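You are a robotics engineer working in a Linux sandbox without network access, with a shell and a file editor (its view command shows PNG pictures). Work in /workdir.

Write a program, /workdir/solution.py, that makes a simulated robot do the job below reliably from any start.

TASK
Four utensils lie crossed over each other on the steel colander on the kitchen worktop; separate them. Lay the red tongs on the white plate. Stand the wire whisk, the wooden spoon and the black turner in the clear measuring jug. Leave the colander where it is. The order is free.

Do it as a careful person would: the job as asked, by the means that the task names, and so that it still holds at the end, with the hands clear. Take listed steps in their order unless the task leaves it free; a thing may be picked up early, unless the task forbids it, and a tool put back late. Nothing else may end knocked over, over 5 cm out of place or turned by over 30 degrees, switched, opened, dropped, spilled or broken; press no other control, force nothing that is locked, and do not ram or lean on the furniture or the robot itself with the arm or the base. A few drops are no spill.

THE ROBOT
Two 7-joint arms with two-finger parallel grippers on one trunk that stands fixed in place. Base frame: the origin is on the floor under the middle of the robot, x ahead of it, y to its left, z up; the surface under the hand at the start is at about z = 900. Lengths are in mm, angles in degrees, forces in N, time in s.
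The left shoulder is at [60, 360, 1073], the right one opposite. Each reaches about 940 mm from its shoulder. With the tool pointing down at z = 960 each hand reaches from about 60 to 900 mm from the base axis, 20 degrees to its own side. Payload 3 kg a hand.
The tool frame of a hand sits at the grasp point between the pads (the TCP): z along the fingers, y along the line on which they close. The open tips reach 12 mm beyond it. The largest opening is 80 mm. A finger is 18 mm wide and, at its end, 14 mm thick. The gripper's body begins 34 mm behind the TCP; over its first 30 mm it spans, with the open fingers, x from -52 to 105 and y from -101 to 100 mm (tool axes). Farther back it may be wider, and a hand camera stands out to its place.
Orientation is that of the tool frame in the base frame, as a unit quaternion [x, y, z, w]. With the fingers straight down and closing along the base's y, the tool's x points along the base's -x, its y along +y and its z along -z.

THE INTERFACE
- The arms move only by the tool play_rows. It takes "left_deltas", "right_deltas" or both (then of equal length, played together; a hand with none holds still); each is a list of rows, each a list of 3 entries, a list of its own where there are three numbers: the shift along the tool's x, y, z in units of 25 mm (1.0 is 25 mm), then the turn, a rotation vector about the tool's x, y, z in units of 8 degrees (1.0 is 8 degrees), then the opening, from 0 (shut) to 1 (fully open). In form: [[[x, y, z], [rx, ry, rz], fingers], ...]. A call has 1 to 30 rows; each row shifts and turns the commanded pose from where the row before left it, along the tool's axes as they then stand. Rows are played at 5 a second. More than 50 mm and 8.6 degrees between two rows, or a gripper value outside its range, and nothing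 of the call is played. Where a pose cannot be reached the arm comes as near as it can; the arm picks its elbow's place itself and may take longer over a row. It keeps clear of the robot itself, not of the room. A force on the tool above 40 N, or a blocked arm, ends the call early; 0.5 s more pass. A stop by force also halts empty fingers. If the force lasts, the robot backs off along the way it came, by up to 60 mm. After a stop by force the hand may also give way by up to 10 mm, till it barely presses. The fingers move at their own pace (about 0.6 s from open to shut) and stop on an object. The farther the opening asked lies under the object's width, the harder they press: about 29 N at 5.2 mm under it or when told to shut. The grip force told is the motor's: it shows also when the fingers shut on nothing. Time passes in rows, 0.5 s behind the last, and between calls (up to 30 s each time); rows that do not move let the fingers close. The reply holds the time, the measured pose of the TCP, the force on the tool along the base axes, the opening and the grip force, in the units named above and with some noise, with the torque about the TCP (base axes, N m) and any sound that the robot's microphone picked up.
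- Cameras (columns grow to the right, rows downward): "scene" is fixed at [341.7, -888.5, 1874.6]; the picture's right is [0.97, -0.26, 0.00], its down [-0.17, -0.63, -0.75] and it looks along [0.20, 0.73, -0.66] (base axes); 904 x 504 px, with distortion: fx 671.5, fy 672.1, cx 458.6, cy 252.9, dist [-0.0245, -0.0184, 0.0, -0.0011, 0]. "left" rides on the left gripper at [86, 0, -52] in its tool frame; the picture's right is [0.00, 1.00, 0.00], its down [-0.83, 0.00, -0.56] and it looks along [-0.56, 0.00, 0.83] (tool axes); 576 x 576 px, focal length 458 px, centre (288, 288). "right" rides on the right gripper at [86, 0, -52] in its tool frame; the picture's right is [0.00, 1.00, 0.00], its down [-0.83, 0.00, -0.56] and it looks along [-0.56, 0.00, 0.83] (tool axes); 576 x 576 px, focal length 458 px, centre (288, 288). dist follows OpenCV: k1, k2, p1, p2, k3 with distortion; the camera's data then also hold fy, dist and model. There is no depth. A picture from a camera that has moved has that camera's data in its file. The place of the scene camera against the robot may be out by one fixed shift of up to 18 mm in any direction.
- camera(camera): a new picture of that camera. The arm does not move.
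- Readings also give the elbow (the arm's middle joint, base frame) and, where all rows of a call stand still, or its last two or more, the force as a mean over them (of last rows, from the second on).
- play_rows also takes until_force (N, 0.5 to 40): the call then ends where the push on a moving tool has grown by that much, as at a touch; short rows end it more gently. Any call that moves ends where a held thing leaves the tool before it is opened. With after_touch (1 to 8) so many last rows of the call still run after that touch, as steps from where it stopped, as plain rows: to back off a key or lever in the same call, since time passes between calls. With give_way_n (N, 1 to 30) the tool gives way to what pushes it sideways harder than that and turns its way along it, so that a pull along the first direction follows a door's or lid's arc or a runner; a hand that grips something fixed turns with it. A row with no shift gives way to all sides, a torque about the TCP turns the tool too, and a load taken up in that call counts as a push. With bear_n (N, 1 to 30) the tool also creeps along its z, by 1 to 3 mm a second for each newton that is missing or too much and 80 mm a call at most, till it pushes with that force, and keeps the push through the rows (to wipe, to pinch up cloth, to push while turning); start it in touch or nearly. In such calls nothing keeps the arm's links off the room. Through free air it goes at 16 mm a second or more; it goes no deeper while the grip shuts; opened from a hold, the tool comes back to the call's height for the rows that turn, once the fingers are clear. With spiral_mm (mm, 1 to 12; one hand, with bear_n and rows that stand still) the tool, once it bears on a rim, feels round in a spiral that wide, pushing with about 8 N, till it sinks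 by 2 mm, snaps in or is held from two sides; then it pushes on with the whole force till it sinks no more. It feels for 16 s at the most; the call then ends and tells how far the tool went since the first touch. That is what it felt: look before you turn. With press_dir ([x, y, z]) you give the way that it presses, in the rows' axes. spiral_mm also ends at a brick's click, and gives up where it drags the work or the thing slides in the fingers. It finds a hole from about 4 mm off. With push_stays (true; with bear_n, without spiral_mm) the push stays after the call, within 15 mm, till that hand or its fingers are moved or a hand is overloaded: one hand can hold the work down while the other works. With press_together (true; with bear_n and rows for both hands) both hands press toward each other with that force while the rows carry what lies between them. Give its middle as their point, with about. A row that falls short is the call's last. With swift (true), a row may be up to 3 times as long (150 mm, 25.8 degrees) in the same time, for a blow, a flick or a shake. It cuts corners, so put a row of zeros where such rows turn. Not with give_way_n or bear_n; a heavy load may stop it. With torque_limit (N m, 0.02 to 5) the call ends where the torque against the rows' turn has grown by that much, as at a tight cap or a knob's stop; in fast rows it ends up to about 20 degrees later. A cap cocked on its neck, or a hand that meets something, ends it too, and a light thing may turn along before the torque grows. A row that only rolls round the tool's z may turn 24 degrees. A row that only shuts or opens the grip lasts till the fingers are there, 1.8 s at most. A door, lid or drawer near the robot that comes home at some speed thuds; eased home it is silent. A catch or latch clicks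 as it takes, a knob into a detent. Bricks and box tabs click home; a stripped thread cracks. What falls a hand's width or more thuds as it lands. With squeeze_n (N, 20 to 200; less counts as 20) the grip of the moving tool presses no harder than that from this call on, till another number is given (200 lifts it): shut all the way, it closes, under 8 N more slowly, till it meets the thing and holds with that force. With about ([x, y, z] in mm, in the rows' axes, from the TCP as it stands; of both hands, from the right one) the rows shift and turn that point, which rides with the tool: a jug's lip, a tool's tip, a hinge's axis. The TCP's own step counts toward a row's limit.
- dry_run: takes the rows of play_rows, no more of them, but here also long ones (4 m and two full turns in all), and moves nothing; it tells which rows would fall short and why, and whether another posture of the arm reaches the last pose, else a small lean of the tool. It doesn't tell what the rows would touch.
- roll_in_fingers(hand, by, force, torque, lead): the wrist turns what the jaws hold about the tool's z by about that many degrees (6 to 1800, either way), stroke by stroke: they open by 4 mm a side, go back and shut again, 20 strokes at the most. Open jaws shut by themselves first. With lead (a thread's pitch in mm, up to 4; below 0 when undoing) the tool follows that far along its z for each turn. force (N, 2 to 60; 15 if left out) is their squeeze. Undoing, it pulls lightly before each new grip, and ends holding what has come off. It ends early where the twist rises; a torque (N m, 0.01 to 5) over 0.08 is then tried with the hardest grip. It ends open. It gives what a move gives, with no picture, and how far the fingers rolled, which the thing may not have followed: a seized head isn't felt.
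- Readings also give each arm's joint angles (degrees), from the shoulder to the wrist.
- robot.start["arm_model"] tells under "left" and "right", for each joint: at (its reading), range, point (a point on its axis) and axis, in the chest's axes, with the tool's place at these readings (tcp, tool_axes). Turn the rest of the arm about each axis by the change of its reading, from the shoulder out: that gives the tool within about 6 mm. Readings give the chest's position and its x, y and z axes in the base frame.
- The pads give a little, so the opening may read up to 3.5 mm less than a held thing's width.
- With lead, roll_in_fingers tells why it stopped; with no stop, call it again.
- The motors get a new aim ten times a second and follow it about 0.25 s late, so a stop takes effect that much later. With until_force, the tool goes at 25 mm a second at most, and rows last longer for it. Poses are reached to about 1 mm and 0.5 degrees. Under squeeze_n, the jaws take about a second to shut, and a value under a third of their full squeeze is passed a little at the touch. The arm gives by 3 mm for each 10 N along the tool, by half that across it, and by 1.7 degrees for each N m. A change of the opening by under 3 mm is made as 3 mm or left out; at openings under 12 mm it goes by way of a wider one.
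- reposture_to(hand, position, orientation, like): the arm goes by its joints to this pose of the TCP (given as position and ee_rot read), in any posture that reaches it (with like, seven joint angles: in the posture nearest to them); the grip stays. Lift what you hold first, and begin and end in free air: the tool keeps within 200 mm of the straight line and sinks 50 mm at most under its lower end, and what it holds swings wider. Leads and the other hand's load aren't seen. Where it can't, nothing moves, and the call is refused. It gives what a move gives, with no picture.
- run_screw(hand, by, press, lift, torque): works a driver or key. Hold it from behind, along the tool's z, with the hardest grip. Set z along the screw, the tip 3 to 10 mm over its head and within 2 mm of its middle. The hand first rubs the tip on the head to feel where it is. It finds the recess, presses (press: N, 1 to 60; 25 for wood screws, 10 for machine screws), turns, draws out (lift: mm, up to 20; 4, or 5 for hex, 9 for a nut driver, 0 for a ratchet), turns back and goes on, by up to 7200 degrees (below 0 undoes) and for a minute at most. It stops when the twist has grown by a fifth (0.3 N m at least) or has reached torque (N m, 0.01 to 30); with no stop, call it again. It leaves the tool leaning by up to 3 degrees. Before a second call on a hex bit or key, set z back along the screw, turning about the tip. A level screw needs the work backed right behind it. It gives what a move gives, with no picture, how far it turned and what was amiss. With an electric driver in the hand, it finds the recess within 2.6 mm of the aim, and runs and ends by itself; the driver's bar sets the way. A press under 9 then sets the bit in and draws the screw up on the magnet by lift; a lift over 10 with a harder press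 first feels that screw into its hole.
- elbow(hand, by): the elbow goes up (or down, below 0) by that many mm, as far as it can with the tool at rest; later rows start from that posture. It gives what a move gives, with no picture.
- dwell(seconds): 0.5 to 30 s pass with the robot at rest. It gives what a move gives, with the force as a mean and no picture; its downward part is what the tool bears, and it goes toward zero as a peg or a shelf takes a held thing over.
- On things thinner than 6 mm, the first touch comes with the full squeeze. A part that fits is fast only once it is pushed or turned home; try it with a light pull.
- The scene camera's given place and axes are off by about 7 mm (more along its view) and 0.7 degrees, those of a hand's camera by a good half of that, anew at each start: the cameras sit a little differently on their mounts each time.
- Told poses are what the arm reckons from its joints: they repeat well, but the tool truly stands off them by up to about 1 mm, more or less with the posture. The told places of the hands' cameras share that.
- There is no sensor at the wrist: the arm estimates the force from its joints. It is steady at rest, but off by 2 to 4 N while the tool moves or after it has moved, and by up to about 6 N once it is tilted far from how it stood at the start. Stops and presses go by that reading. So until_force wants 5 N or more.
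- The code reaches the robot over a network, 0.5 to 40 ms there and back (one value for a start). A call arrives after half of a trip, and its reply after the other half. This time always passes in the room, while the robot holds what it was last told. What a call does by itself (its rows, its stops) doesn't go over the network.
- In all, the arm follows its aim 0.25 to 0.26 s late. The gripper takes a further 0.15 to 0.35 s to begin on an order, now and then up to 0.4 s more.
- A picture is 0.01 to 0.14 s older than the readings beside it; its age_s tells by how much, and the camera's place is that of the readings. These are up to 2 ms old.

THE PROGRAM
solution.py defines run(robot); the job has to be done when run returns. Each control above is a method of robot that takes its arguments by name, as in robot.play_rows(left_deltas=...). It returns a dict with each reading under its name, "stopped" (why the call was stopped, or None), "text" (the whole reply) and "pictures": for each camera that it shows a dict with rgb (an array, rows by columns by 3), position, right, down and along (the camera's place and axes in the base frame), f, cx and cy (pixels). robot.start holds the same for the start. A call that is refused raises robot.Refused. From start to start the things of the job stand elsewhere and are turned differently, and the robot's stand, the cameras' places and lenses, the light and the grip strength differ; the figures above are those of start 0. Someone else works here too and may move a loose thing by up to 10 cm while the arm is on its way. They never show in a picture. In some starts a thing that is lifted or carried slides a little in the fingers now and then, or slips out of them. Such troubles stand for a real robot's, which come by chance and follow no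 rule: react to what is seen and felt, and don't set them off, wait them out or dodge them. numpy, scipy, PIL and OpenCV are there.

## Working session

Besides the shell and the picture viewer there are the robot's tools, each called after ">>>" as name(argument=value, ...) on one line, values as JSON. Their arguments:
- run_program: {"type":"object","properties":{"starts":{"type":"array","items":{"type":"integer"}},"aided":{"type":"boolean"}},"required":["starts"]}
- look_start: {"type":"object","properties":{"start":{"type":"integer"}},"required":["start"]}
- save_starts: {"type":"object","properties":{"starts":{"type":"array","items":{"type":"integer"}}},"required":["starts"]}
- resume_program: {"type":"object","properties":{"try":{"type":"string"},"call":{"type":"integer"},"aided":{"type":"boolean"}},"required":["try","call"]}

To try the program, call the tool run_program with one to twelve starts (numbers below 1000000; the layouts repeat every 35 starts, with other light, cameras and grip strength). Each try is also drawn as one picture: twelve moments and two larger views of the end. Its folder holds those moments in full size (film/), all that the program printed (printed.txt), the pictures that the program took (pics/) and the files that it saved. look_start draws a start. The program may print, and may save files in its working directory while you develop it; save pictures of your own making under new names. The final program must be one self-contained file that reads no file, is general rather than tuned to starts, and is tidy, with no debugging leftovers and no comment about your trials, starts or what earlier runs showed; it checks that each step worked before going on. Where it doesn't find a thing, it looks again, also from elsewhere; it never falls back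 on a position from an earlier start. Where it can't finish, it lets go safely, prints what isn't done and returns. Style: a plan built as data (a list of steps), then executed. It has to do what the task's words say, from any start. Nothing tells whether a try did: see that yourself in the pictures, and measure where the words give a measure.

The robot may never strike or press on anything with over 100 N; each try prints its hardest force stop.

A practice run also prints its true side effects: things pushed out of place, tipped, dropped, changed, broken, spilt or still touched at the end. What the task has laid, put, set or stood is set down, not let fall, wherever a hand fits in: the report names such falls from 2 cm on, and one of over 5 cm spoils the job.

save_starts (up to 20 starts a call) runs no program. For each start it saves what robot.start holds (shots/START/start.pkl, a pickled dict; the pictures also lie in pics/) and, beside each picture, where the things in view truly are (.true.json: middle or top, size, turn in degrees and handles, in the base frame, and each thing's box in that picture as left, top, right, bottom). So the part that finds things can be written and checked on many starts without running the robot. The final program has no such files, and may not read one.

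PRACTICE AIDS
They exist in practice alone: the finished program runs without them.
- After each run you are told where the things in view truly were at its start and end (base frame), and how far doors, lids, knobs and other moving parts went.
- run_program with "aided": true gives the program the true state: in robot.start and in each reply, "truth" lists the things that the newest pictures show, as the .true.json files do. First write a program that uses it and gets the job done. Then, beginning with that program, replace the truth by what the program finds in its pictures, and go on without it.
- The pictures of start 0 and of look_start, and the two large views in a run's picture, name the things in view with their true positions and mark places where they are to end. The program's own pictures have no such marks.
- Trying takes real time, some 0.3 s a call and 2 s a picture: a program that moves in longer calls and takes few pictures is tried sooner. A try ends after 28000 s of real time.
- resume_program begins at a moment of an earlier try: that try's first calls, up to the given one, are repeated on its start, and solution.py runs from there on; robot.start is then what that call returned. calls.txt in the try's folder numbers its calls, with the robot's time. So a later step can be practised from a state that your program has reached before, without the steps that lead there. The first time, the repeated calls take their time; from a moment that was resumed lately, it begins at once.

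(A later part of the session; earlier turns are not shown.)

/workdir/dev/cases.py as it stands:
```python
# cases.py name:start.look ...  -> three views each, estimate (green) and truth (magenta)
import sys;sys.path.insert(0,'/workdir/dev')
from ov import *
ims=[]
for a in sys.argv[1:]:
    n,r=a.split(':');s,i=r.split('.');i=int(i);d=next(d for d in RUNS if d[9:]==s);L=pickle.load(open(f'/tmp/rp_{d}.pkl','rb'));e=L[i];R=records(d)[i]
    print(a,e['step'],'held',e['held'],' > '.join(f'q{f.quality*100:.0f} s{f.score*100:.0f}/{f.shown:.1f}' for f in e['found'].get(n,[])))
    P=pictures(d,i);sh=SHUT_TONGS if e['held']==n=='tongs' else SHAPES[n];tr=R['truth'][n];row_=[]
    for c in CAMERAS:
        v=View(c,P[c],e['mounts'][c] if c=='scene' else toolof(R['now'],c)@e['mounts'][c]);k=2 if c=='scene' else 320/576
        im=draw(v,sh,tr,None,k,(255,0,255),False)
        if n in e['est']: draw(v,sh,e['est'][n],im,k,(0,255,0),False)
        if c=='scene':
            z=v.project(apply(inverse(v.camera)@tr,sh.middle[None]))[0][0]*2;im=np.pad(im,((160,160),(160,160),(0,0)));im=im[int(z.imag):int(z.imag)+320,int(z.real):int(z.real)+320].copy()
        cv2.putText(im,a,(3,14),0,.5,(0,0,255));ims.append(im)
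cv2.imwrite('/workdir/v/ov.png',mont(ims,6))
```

View /workdir/v/ov.png

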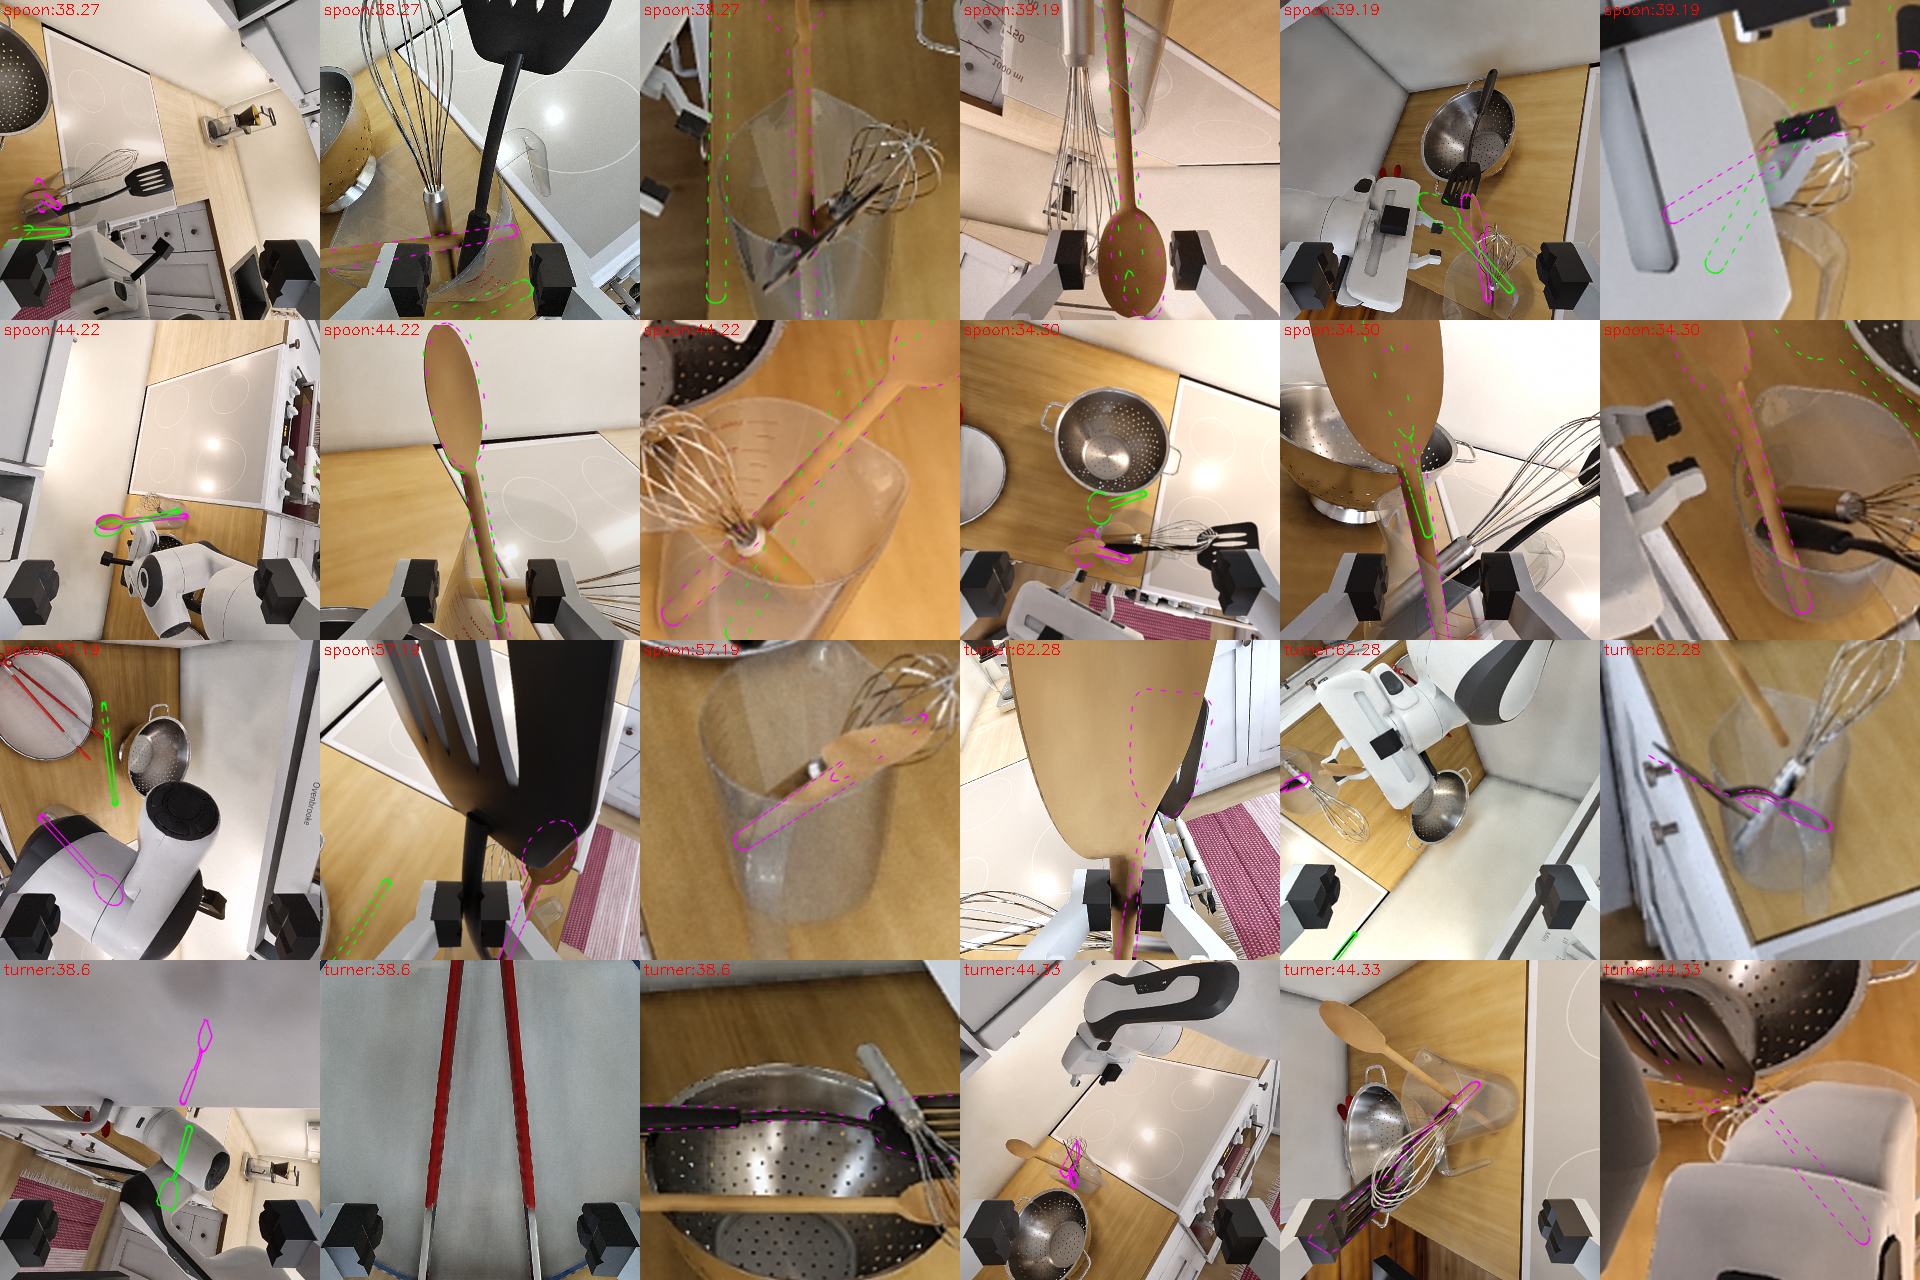

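```bash
cd /workdir && export OMP_NUM_THREADS=1 OPENBLAS_NUM_THREADS=1 && python3 dev/cases.py tongs:53.14 tongs:53.4 tongs:35.17 tongs:34.6 whisk:2.10 whisk:50.11 whisk:14.13 plate:39.23 turner:37.20 whisk:1.19
```

```text
tongs:53.14 take held None q-9 s-6/0.8 > q5 s-8/0.0 > q11 s6/0.2 > q-17 s-1/0.0 > q20 s3/0.1 > q28 s6/0.1 > q12 s2/0.1 > q29 s6/0.1
tongs:53.4 aim held tongs q6 s12/1.2
tongs:35.17 put held None q8 s12/1.1 > q8 s14/1.1 > q-32 s-22/0.7 > q-11 s-16/1.0 > q8 s14/1.1 > q14 s2/0.1 > q-29 s-14/0.5 > q-6 s-6/1.1
tongs:34.6 put held None q37 s47/1.4
whisk:2.10 aim held whisk q23 s39/1.9
whisk:50.11 aim held whisk q23 s21/1.3
whisk:14.13 inspect held None q26 s67/2.0 > q26 s72/2.0
plate:39.23 aim held turner q-1 s10/0.7 > q1 s14/0.7 > q-1 s14/0.7
turner:37.20 aim held turner q34 s45/1.3
whisk:1.19 survey held None q19 s27/1.4 > q20 s34/1.4
```

View /workdir/v/ov.png

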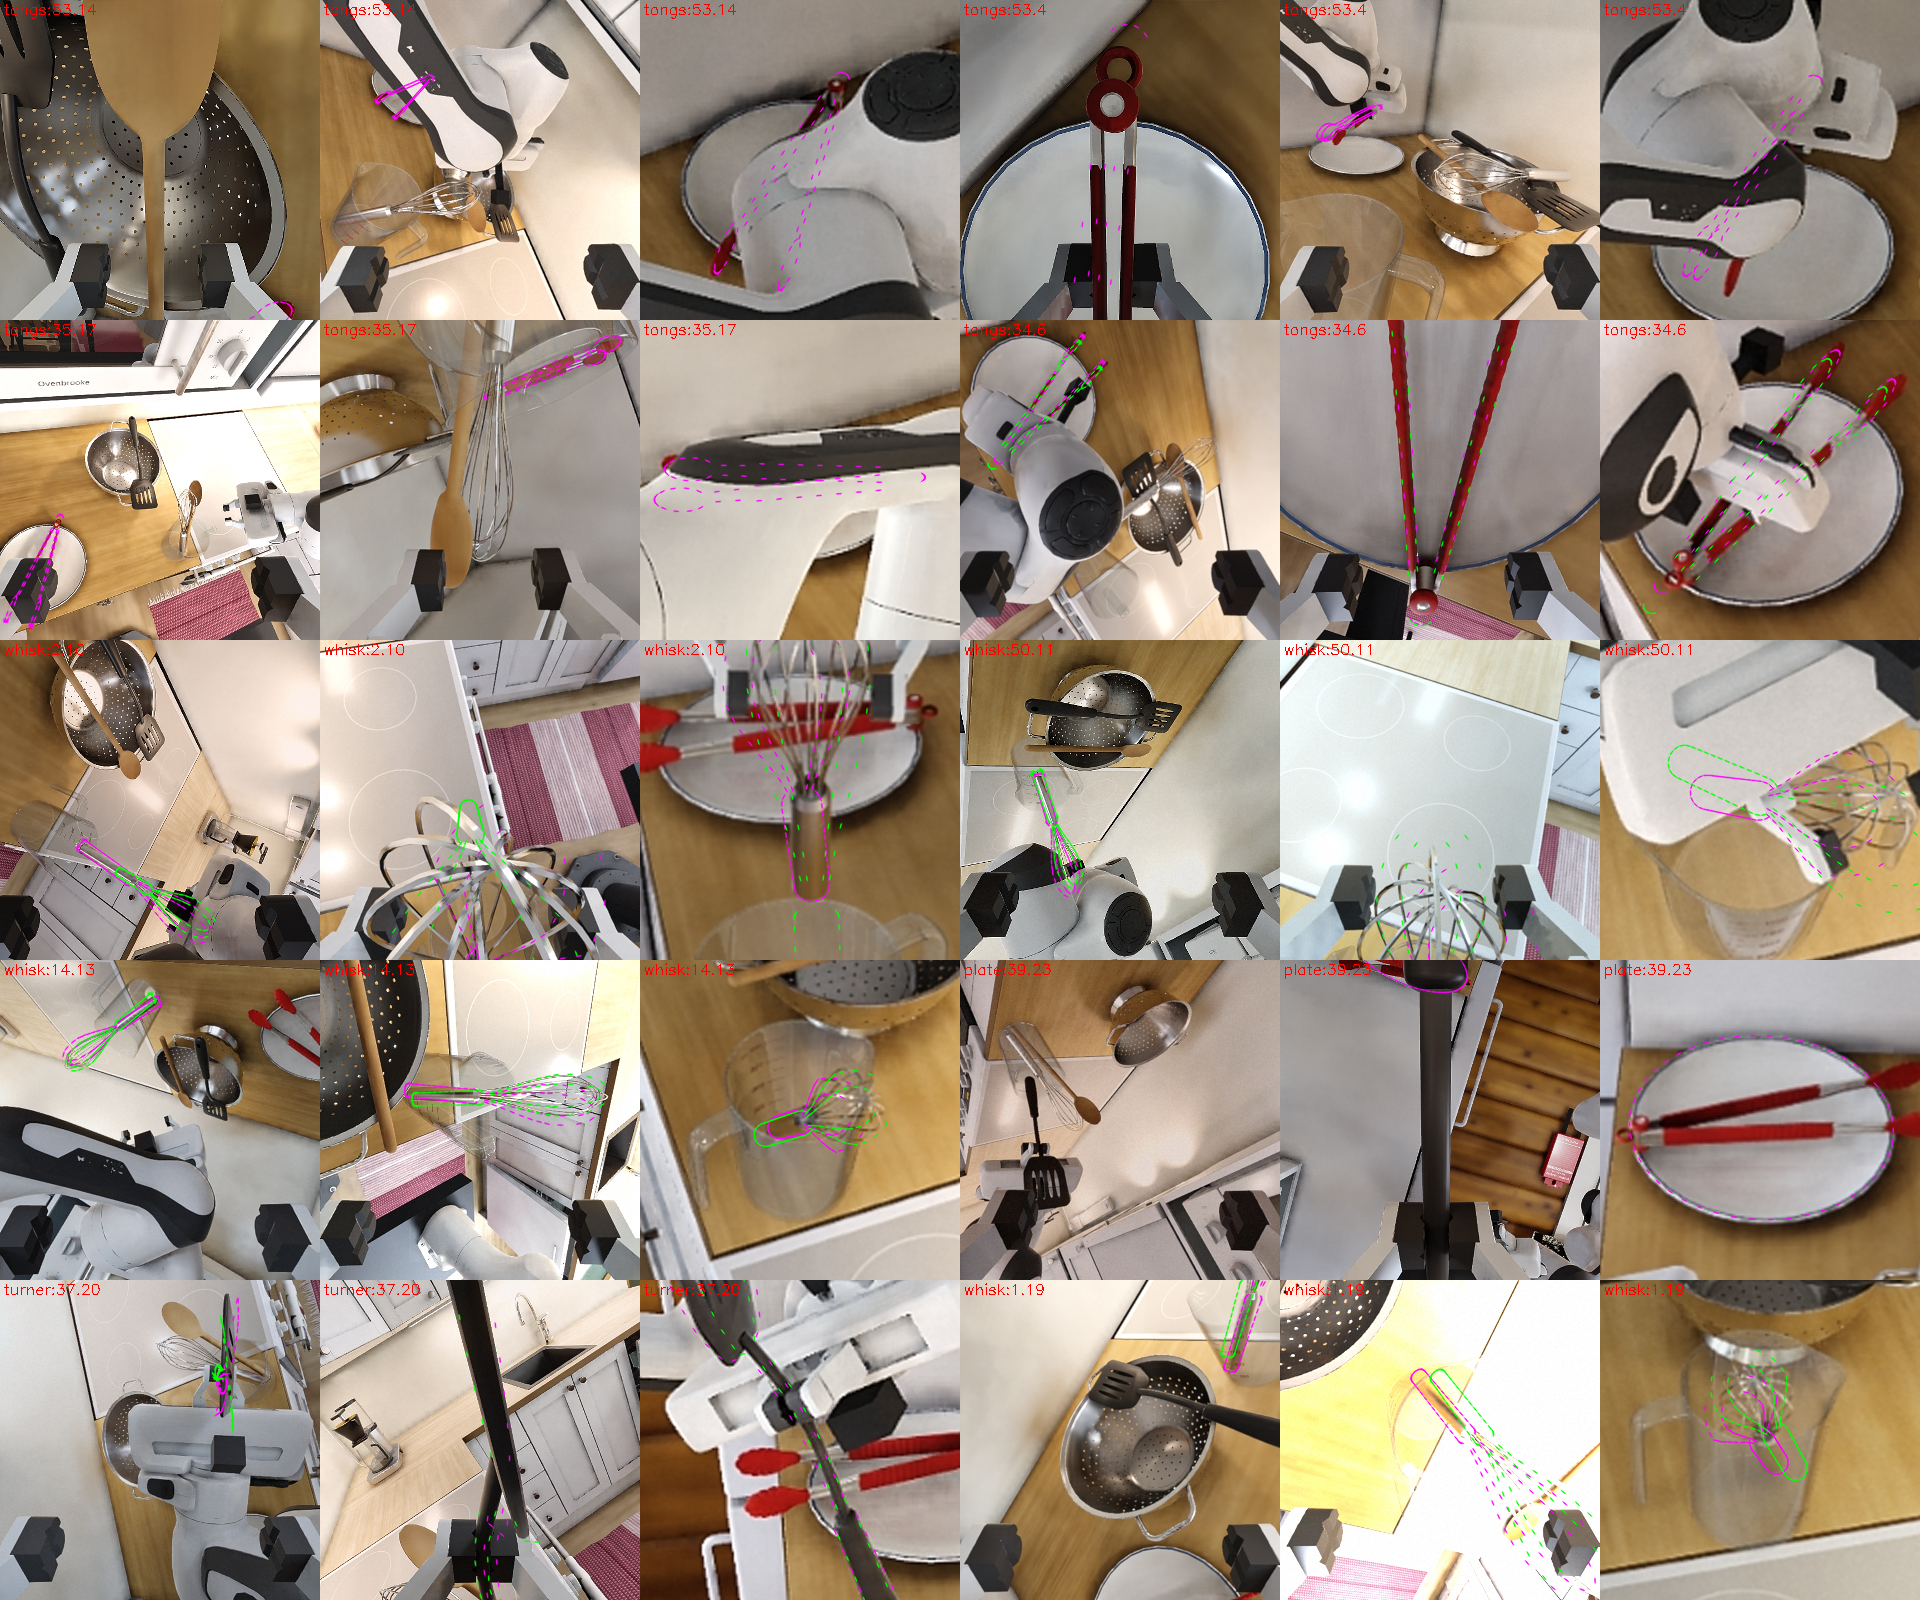

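```bash
cd /workdir && ls && wc -l src/*.py dev/*.py && cat src/p0_head.py src/p1_arm.py
```

```text
build.py
dev
digest.py
lib.py
mont.py
o1.txt
o2.txt
pics
runs
shots
showlooks.py
solution.py
src
start0
t1.py
t2.py
t3.py
t4.py
t5.py
t6.py
tab.py
tab2.py
v
    93 src/p0_head.py
   123 src/p1_arm.py
    79 src/p2_things.py
   183 src/p3_world.py
   382 src/p4_plan.py
    68 src/p5_rig.py
   235 src/p6_views.py
   298 src/p7_eyes.py
   411 src/p8_job.py
    88 dev/aided.py
    50 dev/cal.py
    26 dev/cam.py
    16 dev/cases.py
    24 dev/colours.py
    11 dev/data.py
    23 dev/falsepos.py
    45 dev/kin.py
    19 dev/m1.py
    25 dev/m2.py
    21 dev/ov.py
    39 dev/padfit.py
    28 dev/refmount.py
    56 dev/replay.py
    41 dev/shapefit.py
   113 dev/spy.py
     6 dev/sub.py
    15 dev/summ.py
    21 dev/tilt.py
    31 dev/truth.py
    43 dev/x2.py
    54 dev/x3.py
  2667 total
"""Clear four utensils off a colander: the tongs onto the plate, the others into the measuring jug.

Lengths are in mm and angles in degrees.  Poses are 4 x 4 matrices in the robot's base frame.
"""
from collections import Counter
from dataclasses import dataclass, field, replace
from functools import cache

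import cv2
import numpy as np
from scipy.optimize import least_squares, minimize
from scipy.spatial.transform import Rotation

HANDS = ("left", "right")
CAMERAS = (*HANDS, "scene")
OTHER = {"left": "right", "right": "left"}
UP = np.array([0.0, 0.0, 1.0])


class Trouble(Exception):
    """A step did not work out; the message says why."""


class Change(Trouble):
    """Things are not as the plan took them to be, but they are in sight: a new plan is all that it takes."""


# ---------------------------------------------------------------------------------- geometry

def dot(a, b):
    return np.einsum("...i,...i->...", a, b)


def unit(v):
    return v / np.sqrt(dot(v, v) + 1e-18)[..., None]


def heading(angle):
    a = np.radians(angle)
    return np.stack([np.cos(a), np.sin(a), np.zeros_like(a)], -1)


def turn(axes, *angles):
    """Rotation matrices from Euler angles, which may be arrays."""
    angles = np.stack(np.broadcast_arrays(*angles), -1).astype(float)
    flat = Rotation.from_euler(axes, angles.reshape(-1, len(axes)), degrees=True).as_matrix()
    return flat.reshape(angles.shape[:-1] + (3, 3))


def pose(position=(0, 0, 0), rotation=np.eye(3)):
    position = np.asarray(position, float)
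    out = np.zeros(np.broadcast_shapes(position.shape[:-1], rotation.shape[:-2]) + (4, 4))
    out[..., :3, :3], out[..., :3, 3], out[..., 3, 3] = rotation, position, 1
    return out


def inverse(poses):
    back = np.swapaxes(poses[..., :3, :3], -1, -2)
    return pose(-(back @ poses[..., :3, 3:])[..., 0], back)


def apply(poses, points):
    """Points (n, 3) carried by poses (..., 4, 4): (..., n, 3)."""
    return points @ np.swapaxes(poses[..., :3, :3], -1, -2) + poses[..., None, :3, 3]


def shifted(poses, offset):
    return pose(poses[..., :3, 3] + offset, poses[..., :3, :3])


def angle_between(a, b):
    return np.degrees(np.arccos(np.clip(dot(unit(a), unit(b)), -1, 1)))


def realigned(old, new):
    """The pose old with the origin and the x axis of new, turned no more than that takes."""
    return pose(new[:3, 3], Rotation.align_vectors([new[:3, 0]], [old[:3, 0]])[0].as_matrix() @ old[:3, :3])


def on_axis(at, *distances):
    """Points along the x axis of a pose."""
    return at[:3, 3] + np.outer(distances, at[:3, 0])


def grid(*axes):
    """All combinations of the values along the axes, one flat array for each axis."""
    return [a.ravel() for a in np.meshgrid(*axes, indexing="ij")]


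def beads(start, end, radius, count):
    """A row of balls (x, y, z, radius)."""
    return [(*p, radius) for p in np.linspace(start, end, count)]


# ---------------------------------------------------------------------------------- the arms

UPPER_ARM, FOREARM, ELBOW_OFFSET, WRIST_OFFSET, TOOL_LENGTH = 316.0, 384.0, 82.5, 88.0, 207.0
LINKS = [(0, 0, 0), (0, 0, -1), (0, UPPER_ARM, 1), (ELBOW_OFFSET, 0, 1),      # offset, length, sine of the twist
         (-ELBOW_OFFSET, FOREARM, -1), (0, 0, 1), (WRIST_OFFSET, 0, 1)]
FLANGE = pose((0, 0, TOOL_LENGTH), turn("z", 180))
JOINT_SENSE = {"left": np.array([-1, 1, -1, -1, -1, -1, -1]), "right": np.array([1, 1, 1, -1, 1, -1, 1])}
JOINT_ZERO = np.array([0, 0, 0, 0, 0, 180, 0])

# Balls that cover each link, in that link's frame.
LINK_BALLS = [
    beads((0, 0, -290), (0, 0, -120), 75, 3) + [(0, -70, 0, 62)],
    [(0, 0, 0, 66), (0, 0, 70, 62), (0, -110, 0, 62), (0, -180, 0, 62)],
    [(0, 0, -80, 62), (40, 25, -35, 60), (82, 55, 0, 58)],
    [(0, 0, 0, 60), (0, 0, 55, 58), (-45, 45, 25, 60), (-82, 95, 0, 62)],
    [(0, 0, -230, 62), (0, 25, -185, 58), (0, 60, -145, 42), (0, 82, -105, 36), (0, 88, -60, 38),
     (0, 78, 0, 54), (0, 35, 0, 54)],
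    [(0, 0, 5, 54), (45, 5, 0, 54), (88, 38, 0, 52), (88, -15, 0, 52)],
    [(0, 0, 80, 50)] + beads((0, -55, 82), (0, 55, 82), 34, 2),
]
# The gripper's body, the block on its back and the camera on its stalk, in the tool frame.
HAND_BALLS = np.array(
    beads((0, -86, -52), (0, 86, -52), 20, 11) + beads((0, -76, -80), (0, 76, -80), 33, 6)
    + beads((-40, 0, -66), (-40, 0, -92), 20, 2) + [(90, 0, -56, 25)] + beads((68, 0, -70), (42, 0, -88), 13, 3))


def finger_balls(opening):
    side = [(x, y, 9, 3) for x in (-6.5, 6.5) for y in (2.5, 11.5)]
    side += [(x, y, z, r) for x in (-3, 3) for y, z, r in ((7, 4, 8), (8, -6, 9), (12, -18, 11), (15, -29, 12))]
    return np.array([(x, s * (opening / 2 + y), z, r) for s in (-1, 1) for x, y, z, r in side])


class Arm:
    """Kinematics of one arm.  Joint angles are as the robot reads them, and may come in batches."""

    def __init__(self, hand, start):
        model = start["arm_model"][hand]
        self.hand = hand
        self.sense = JOINT_SENSE[hand]
        self.shoulder = np.add(start["chest position"], model["point"][0])
        self.low, self.high = np.array(model["range"], float).T

    def frames(self, joints):
        """The frames of the seven links and of the tool."""
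        q = np.radians(np.asarray(joints, float) * self.sense + JOINT_ZERO)
        cos, sin = np.cos(q), np.sin(q)
        out = np.empty(q.shape[:-1] + (8, 4, 4))
        last = pose(self.shoulder)
        for i, (offset, length, twist) in enumerate(LINKS):
            step = np.zeros(q.shape[:-1] + (4, 4))
            across, along = (2, 1) if twist else (1, 2)
            step[..., 0, 0], step[..., 0, 1], step[..., 0, 3], step[..., 3, 3] = cos[..., i], -sin[..., i], offset, 1
            step[..., across, 0], step[..., across, 1] = (twist or 1) * sin[..., i], (twist or 1) * cos[..., i]
            step[..., along, 2], step[..., along, 3] = -twist or 1, (-twist or 1) * length
            last = out[..., i, :, :] = last @ step
        out[..., 7, :, :] = last @ FLANGE
        return out

    def tool(self, joints):
        return self.frames(joints)[..., 7, :, :]

    def balls(self, joints):
        """The centres of the links' balls, and the tool's pose."""
        frames = self.frames(joints)
        parts = [apply(frames[..., i, :, :], np.array(b, float)[:, :3]) for i, b in enumerate(LINK_BALLS)]
        return np.concatenate(parts, -2), frames[..., 7, :, :]

    def slack(self, joints):
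        """How far the nearest joint is from its stop."""
        return np.minimum(joints - self.low, self.high - joints).min(-1)

    def postures(self, tools, step=6.0, slack=7.0):
        """Postures that reach the tool poses, swept over the last joint: (index of the pose, joints)."""
        index, last = grid(np.arange(len(tools)), np.arange(self.low[6] + slack, self.high[6] - slack, step))
        flange = (tools @ inverse(FLANGE))[index]
        q7 = np.radians(last * self.sense[6])[:, None]
        x6, y6 = np.cos(q7) * flange[:, :3, 0] - np.sin(q7) * flange[:, :3, 1], -flange[:, :3, 2]
        reach = flange[:, :3, 3] - WRIST_OFFSET * x6 - self.shoulder
        l1, l2 = np.hypot(UPPER_ARM, ELBOW_OFFSET), np.hypot(FOREARM, ELBOW_OFFSET)
        stretched = np.arctan2(ELBOW_OFFSET, UPPER_ARM) + np.arctan2(ELBOW_OFFSET, FOREARM)
        found = []
        with np.errstate(invalid="ignore"):
            q4 = -stretched - np.arccos((dot(reach, reach) - l1 ** 2 - l2 ** 2) / (2 * l1 * l2))
            s4, c4 = np.sin(q4)[:, None], np.cos(q4)[:, None]
            side = UPPER_ARM * s4 + ELBOW_OFFSET * (c4 - 1)
            ahead = UPPER_ARM * c4 - ELBOW_OFFSET * s4 + FOREARM
            rx, ry = dot(reach, x6), dot(reach, y6)
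            for wrist in (1, -1):
                q6 = np.arctan2(rx, ry) + wrist * np.arccos(ahead[:, 0] / np.hypot(rx, ry))
                s6, c6 = np.sin(q6)[:, None], np.cos(q6)[:, None]
                y4, x5 = s6 * x6 + c6 * y6, c6 * x6 - s6 * y6
                x4 = (reach - ahead * y4) / side
                z4 = np.cross(x4, y4)
                q5 = np.arctan2(-dot(x5, z4), dot(x5, x4))
                x3, z3 = c4 * x4 - s4 * y4, s4 * x4 + c4 * y4
                for k in (1, -1):
                    q = np.stack([np.arctan2(k * z3[:, 1], k * z3[:, 0]), k * np.arccos(z3[:, 2]),
                                  np.arctan2(-k * z4[:, 2], -k * x3[:, 2]), q4, q5, q6, q7[:, 0]], -1)
                    q = ((np.degrees(q) - JOINT_ZERO) * self.sense - self.low) % 360 + self.low
                    good = (self.slack(q) >= slack) & (q[:, 3] > np.degrees(stretched) + slack)
                    found.append((index[good], q[good]))
        return np.concatenate([f[0] for f in found]), np.concatenate([f[1] for f in found])

    def follow(self, joints, tools):
        """The posture that the least joint motion gives for nearby tool poses, and whether it gets there."""
        q = np.array(joints, float)
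        for _ in range(10):
            frames = self.frames(q)
            tool = frames[..., 7, :, :]
            twist = np.cross(tool[..., :3, :3], tools[..., :3, :3], axis=-2).sum(-1) / 2
            error = np.concatenate([(tools[..., :3, 3] - tool[..., :3, 3]) / 300, twist], -1)
            if np.abs(error).max(initial=0) < 3e-4:
                break
            axes = frames[..., :7, :3, 2] * self.sense[:, None]
            lever = (tool[..., None, :3, 3] - frames[..., :7, :3, 3]) / 300
            jac = np.concatenate([np.cross(axes, lever), axes], -1)
            gram = np.swapaxes(jac, -1, -2) @ jac + 1e-3 * np.eye(6)
            change = np.degrees(jac @ np.linalg.solve(gram, error[..., None]))[..., 0]
            change /= np.maximum(np.abs(change).max(-1, keepdims=True) / 12, 1)
            q = np.clip(q + change, self.low + 1, self.high - 1)
        return q, np.abs(error).max(-1) < 4e-3
```

```bash
cd /workdir && cat src/p2_things.py src/p3_world.py
```

```text
# ---------------------------------------------------------------------------------- the things

TOP = 900.0                                     # height of the worktop
WORKTOP = (-588.0, -603.0)                      # its front edge (x) and its edge at the hob (y)
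# Kitchen frame: origin under the corner of the back wall and the side panel, x into the wall, y into the panel.
FURNITURE = np.array([
    [(-610, -3000, 0), (500, 0, TOP)], [(-650, -3000, 0), (500, 0, 885)],         # worktop and hob, knobs below
    [(-4, -3000, 0), (500, 1500, 3000)], [(-3000, -3000, 0), (500, -1500, 3000)],  # walls
    [(-604, -2, 0), (500, 1500, 3000)], [(-658, 18, 0), (500, 1500, 3000)],       # side panel, fridge
    [(-700, 52, 0), (-600, 98, 1300)],                                            # fridge handles
    [(-334, -3000, 1387), (500, 0, 3000)], [(-380, -3000, 1425), (500, 0, 3000)],  # cupboard and hood, microwave
    [(-450, -3000, 1650), (500, -560, 3000)], [(-3000, -3000, 0), (500, 1500, 760)]], float)
UNSEEN_THINGS = np.array([(-640, -1100, 0), (0, 0, 1100)], float)                 # shunned till they are found

RIM_RADIUS, RIM_HEIGHT = 118.0, 1025.0          # the colander; its ears lie along its own x
COLANDER_WALL = np.array([(0, 922), (48, 922), (82, 946), (103, 980), (111, 1022), (RIM_RADIUS - 2, 1023)], float)
COLANDER_EARS = np.array([b for s in (-1, 1) for b in beads((145 * s, -26, 1021), (145 * s, 26, 1021), 5, 7)
                          + beads((120 * s, -30, 1021), (140 * s, -30, 1021), 5, 3)
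                          + beads((120 * s, 30, 1021), (140 * s, 30, 1021), 5, 3)])
COLANDER_BULK = np.array([(*60 * heading(way)[:2], 975, 44) for way in np.arange(0.0, 360, 45)])
UNSEEN_PILE = np.array([(*r * heading(way)[:2], 1050, 45) for r in (50, 115, 180) for way in np.arange(0.0, 360, 20)])
JUG_FOOT, JUG_MOUTH, JUG_FLOOR, JUG_RIM = 49.5, 59.5, 905.0, 1045.0       # its handle lies along its own x
JUG_WALL = np.array([(0, JUG_FLOOR - 2), (JUG_FOOT - 1, JUG_FLOOR - 2), (JUG_MOUTH - 1, JUG_RIM - 2)])
JUG_HANDLE = np.array(beads((68, 0, 1032), (94, 0, 1028), 11, 3) + beads((96, 0, 1010), (96, 0, 935), 11, 5)
                      + [(-64, 0, 1038, 8)])
PLATE_RADIUS, PLATE_RIM = 115.0, 924.0
PLATE_WALL = np.array([(0, 906), (70, 906), (PLATE_RADIUS - 2, PLATE_RIM - 2)])
VESSELS = {"colander": (COLANDER_WALL, COLANDER_EARS), "jug": (JUG_WALL, JUG_HANDLE), "plate": (PLATE_WALL, None)}


@dataclass
class Utensil:
    """In a utensil's frame x runs from the handle's end to the head, and z is up when it lies flat."""
    length: float
    balance: float          # where its weight acts
    slope: float            # by how much the head stands up on a flat top
    is_round: bool          # whether the fingers may come from any side
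    balls: np.ndarray
    grips: list             # places for the fingers: (x, z, width)
    faces: tuple = (0,)     # the turns about x in which it can lie, as far as they differ


def tongs_balls(spread):
    arms = [b for s in (-1, 1) for z in (-5, 5) for b in beads((40, 6 * s, z), (226, s * (4 + 0.77 * spread), z), 6, 14)]
    heads = [b for s in (-1, 1) for z in (-7, 7)
             for b in beads((238, s * (4 + 0.82 * spread), z), (278, s * (4 + spread), z), 8, 4)]
    return np.array([(8, 0, 0, 9), (25, 0, -7, 10), (25, 0, 7, 10)] + arms + heads)


UTENSILS = {
    "tongs": Utensil(287, 130, 0, False, tongs_balls(28), [(x, 0, 10 + 0.21 * x) for x in range(55, 216, 10)]),
    "whisk": Utensil(
        293, 130, 4.7, True,
        np.array([(4, 0, 0, 5)] + beads((17, 0, 0), (112, 0, 0), 10.5, 9)
                 + [(x, 0, 0, r) for x, r in ((126, 9), (140, 11), (155, 14), (172, 18), (190, 22), (212, 26), (235, 29),
                                              (252, 29), (272, 21))]),
        [(x, 0, 20) for x in range(28, 109, 10)]
        + [(x, 0, w) for x, w in ((175, 37), (190, 44), (202, 48), (215, 52), (230, 56), (240, 58), (250, 58))]),
    "spoon": Utensil(
        299, 165, 0.5, True,
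        np.array(beads((6, 0, 0), (214, 0, 0), 6.5, 22)
                 + [(x, y * w, 2, 8) for x, w in ((228, 8), (243, 14), (258, 16), (274, 14), (289, 5)) for y in (-1, 0, 1)]),
        [(x, 0, 12) for x in range(21, 205, 10)] + [(258, 1, 48)]),
    "turner": Utensil(
        327, 150, 1.0, False,
        np.array([b for y in (-4, 4) for b in beads((9, y, 0), (117, y, 2), 7.5, 10)]
                 + beads((128, 0, 4), (190, 0, 6), 5, 8) + beads((199, 0, 5), (226, 0, -2), 5, 4)
                 + [(x, y * w, -5, 6) for x, w in ((238, 20), (252, 32), (270, 32), (288, 32), (305, 32), (321, 30))
                    for y in (-1, -0.5, 0, 0.5, 1)]),
        [(x, 1, 21) for x in range(22, 115, 10)] + [(x, 5, 9.5) for x in range(141, 202, 10)], (0, 180)),
}


@dataclass
class Layout:
    """Where things are known to be."""
    kitchen: np.ndarray = None
    things: dict = field(default_factory=dict)

# ---------------------------------------------------------------------------------- clearances

FAR = 60.0                                      # gaps are not measured beyond this
LINK_RADII = np.array([b[3] for link in LINK_BALLS for b in link], float)
LINK_OF_BALL = np.array([i for i, link in enumerate(LINK_BALLS) for _ in link])
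LINK_SPARE = 6.0                                # the links keep this much more room than the hand


def ball_gap(points, balls):
    """Distance of points (..., 3) from a set of balls."""
    centre = balls[:, :3].mean(0)
    flat, own = points.reshape(-1, 3) - centre, balls[:, :3] - centre
    gap = np.linalg.norm(flat, axis=1) - (np.linalg.norm(own, axis=1) + balls[:, 3]).max()
    near = gap < FAR + 70
    square = dot(flat[near], flat[near])[:, None] - 2 * flat[near] @ own.T + dot(own, own)
    gap[near] = (np.sqrt(np.maximum(square, 0)) - balls[:, 3]).min(1)
    return gap.reshape(points.shape[:-1])


def vessel_gap(points, centre, wall):
    """Distance of points from a thin round vessel whose wall is given as (radius, height) corners."""
    r, z = np.hypot(points[..., 0] - centre[0], points[..., 1] - centre[1]), points[..., 2]
    gap = np.maximum(r - wall[:, 0].max(), z - wall[:, 1].max())
    near = gap < FAR + 70
    spot = np.stack([r[near], z[near]], -1)[:, None] - wall[:-1]
    run = np.diff(wall, axis=0)
    share = np.clip(dot(spot, run) / dot(run, run), 0, 1)
    gap[near] = np.linalg.norm(spot - share[..., None] * run, axis=-1).min(1)
    return gap - 2


def placed(balls, at):
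    return np.column_stack([apply(at, balls[:, :3]), balls[:, 3]])


@dataclass
class Obstacles:
    """What a moving arm and its load must keep clear of."""
    kitchen: np.ndarray
    vessels: list = field(default_factory=list)      # (centre, wall)
    clusters: list = field(default_factory=list)     # arrays of balls
    boxes: tuple = tuple(FURNITURE)

    def gap(self, points, radii):
        """The least gap of each set of balls (..., n, 3)."""
        local = ((points - self.kitchen[:3, 3]) @ self.kitchen[:3, :3]).astype(np.float32)
        x, y, z = (np.ascontiguousarray(local[..., i]) for i in range(3))
        gap = np.full(points.shape[:-1], np.inf, np.float32)
        for low, high in np.array(self.boxes, np.float32):
            out = [np.maximum(np.maximum(a - v, v - b), 0) for v, a, b in zip((x, y, z), low, high)]
            np.minimum(gap, out[0] ** 2 + out[1] ** 2 + out[2] ** 2, out=gap)
        gap = np.sqrt(gap)
        for centre, wall in self.vessels:
            gap = np.minimum(gap, vessel_gap(points, centre, wall))
        for balls in self.clusters:
            gap = np.minimum(gap, ball_gap(points, balls))
        return np.minimum((gap - radii).min(-1), FAR)

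    def gap_at(self, poses, balls):
        return self.gap(apply(poses, balls[:, :3]), balls[:, 3])


def surroundings(layout, without=(), extra=()):
    """The obstacles of a layout, leaving out the things named."""
    obstacles = Obstacles(layout.kitchen, [], list(extra))
    for name, (wall, handles) in VESSELS.items():
        at = layout.things.get(name)
        if at is None:
            obstacles.boxes += (UNSEEN_THINGS,)
            continue
        if name not in without:
            obstacles.vessels.append((at[:2, 3], wall))
        if handles is not None:
            obstacles.clusters.append(placed(handles, at))
    if "colander" in layout.things and layout.things.keys().isdisjoint(UTENSILS):
        obstacles.clusters.append(placed(UNSEEN_PILE, layout.things["colander"]))
    obstacles.clusters += [placed(UTENSILS[name].balls, at) for name, at in layout.things.items()
                           if name in UTENSILS and name not in without]
    return obstacles


def hand_balls(opening):
    return np.concatenate([HAND_BALLS, finger_balls(opening)])


def link_gap(arm, joints, obstacles, carried):
    """The least gap of the links from the obstacles and from the carried balls (tool frame)."""
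    links, tools = arm.balls(joints)
    moving = LINK_OF_BALL >= 2
    gap = obstacles.gap(links[..., moving, :], LINK_RADII[moving] + LINK_SPARE)
    far_back = LINK_OF_BALL <= 4
    seen_from_tool = (links[..., far_back, :] - tools[..., None, :3, 3]) @ tools[..., :3, :3]
    return np.minimum(gap, (ball_gap(seen_from_tool, carried) - LINK_RADII[far_back]).min(-1))


def full_gap(arm, joints, obstacles, carried):
    return np.minimum(link_gap(arm, joints, obstacles, carried), obstacles.gap_at(arm.tool(joints), carried))


# ---------------------------------------------------------------------------------- paths

JOINT_WEIGHT = np.array([1.0, 1.0, 0.8, 0.8, 0.5, 0.5, 0.35])
PATH_MARGIN = 22.0


def joint_distance(a, b):
    return np.linalg.norm((a - b) * JOINT_WEIGHT, axis=-1)


def joint_line(a, b):
    return np.linspace(a, b, int(joint_distance(a, b) / 0.7) + 2)


def find_path(arm, start, goal, free, rng, rounds):
    """Corners of a joint path on which free(joints) holds: two trees grown together, then cut short."""
    def reach(a, b):
        line = joint_line(a, b)[1:]
        good = free(line)
        return (b, True) if good.all() else (line[max(good.argmin() - 2, 0)] if good[:3].all() else None, False)

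    def grow(tree, target, longest):
        near = int(joint_distance(np.array([node for node, _ in tree]), target).argmin())
        share = min(1.0, longest / max(joint_distance(tree[near][0], target), 1e-6))
        node, whole = reach(tree[near][0], tree[near][0] + share * (target - tree[near][0]))
        if node is not None:
            tree.append((node, near))
        return node, whole and share == 1

    def branch(tree):
        nodes, i = [], len(tree) - 1
        while i >= 0:
            nodes.append(tree[i][0])
            i = tree[i][1]
        return nodes

    if reach(start, goal)[1]:
        return [start, goal]
    trees = [(start, -1)], [(goal, -1)]
    for k in range(rounds):
        spread = rng.uniform(4, 15 + 50 * k / rounds) / JOINT_WEIGHT
        targets = np.clip(start + rng.random((40, 1)) * (goal - start) + rng.normal(size=(40, 7)) * spread,
                          arm.low + 6, arm.high - 6)
        node, _ = grow(trees[k % 2], targets[free(targets).argmax()], 30)
        if node is not None and grow(trees[1 - k % 2], node, np.inf)[1]:
            break
    else:
        return None
    path = branch(trees[0])[::-1] + branch(trees[1])[1:]
    for _ in range(60):
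        if len(path) < 3:
            break
        i, j = np.sort(rng.choice(len(path) - 1, 2, replace=False))
        a, b = (path[n] + rng.random() * (path[n + 1] - path[n]) for n in (i, j))
        if reach(a, b)[1]:
            path[i + 1:j + 1] = [a, b]
    corners = [path[0]]
    while len(path) > 1:
        path = path[next((j for j in range(len(path) - 1, 1, -1) if reach(path[0], path[j])[1]), 1):]
        corners.append(path[0])
    return corners



def safe_path(arm, start, goal, obstacles, carried, rng, weight=None):
    """A joint path that keeps clear wherever its ends allow, and the point weight (tool frame) over the worktop."""
    def room(joints):
        gap = full_gap(arm, joints, obstacles, carried)
        if weight is None:
            return gap
        inside = apply(inverse(obstacles.kitchen) @ arm.tool(joints), weight)[..., 0, 0] - WORKTOP[0]
        return np.minimum(gap, inside / 2)

    ends = np.array([start, goal])
    at_ends = room(ends) - 1.5
    for growth, rounds in ((2.0, 150), (0.7, 300), (0.0, 500)):
        def free(joints):
            wanted = (at_ends + growth * joint_distance(joints[:, None], ends)).min(1)
            return room(joints) > np.minimum(wanted, PATH_MARGIN)
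        path = find_path(arm, start, goal, free, rng, rounds)
        if path:
            return path
    return None
```

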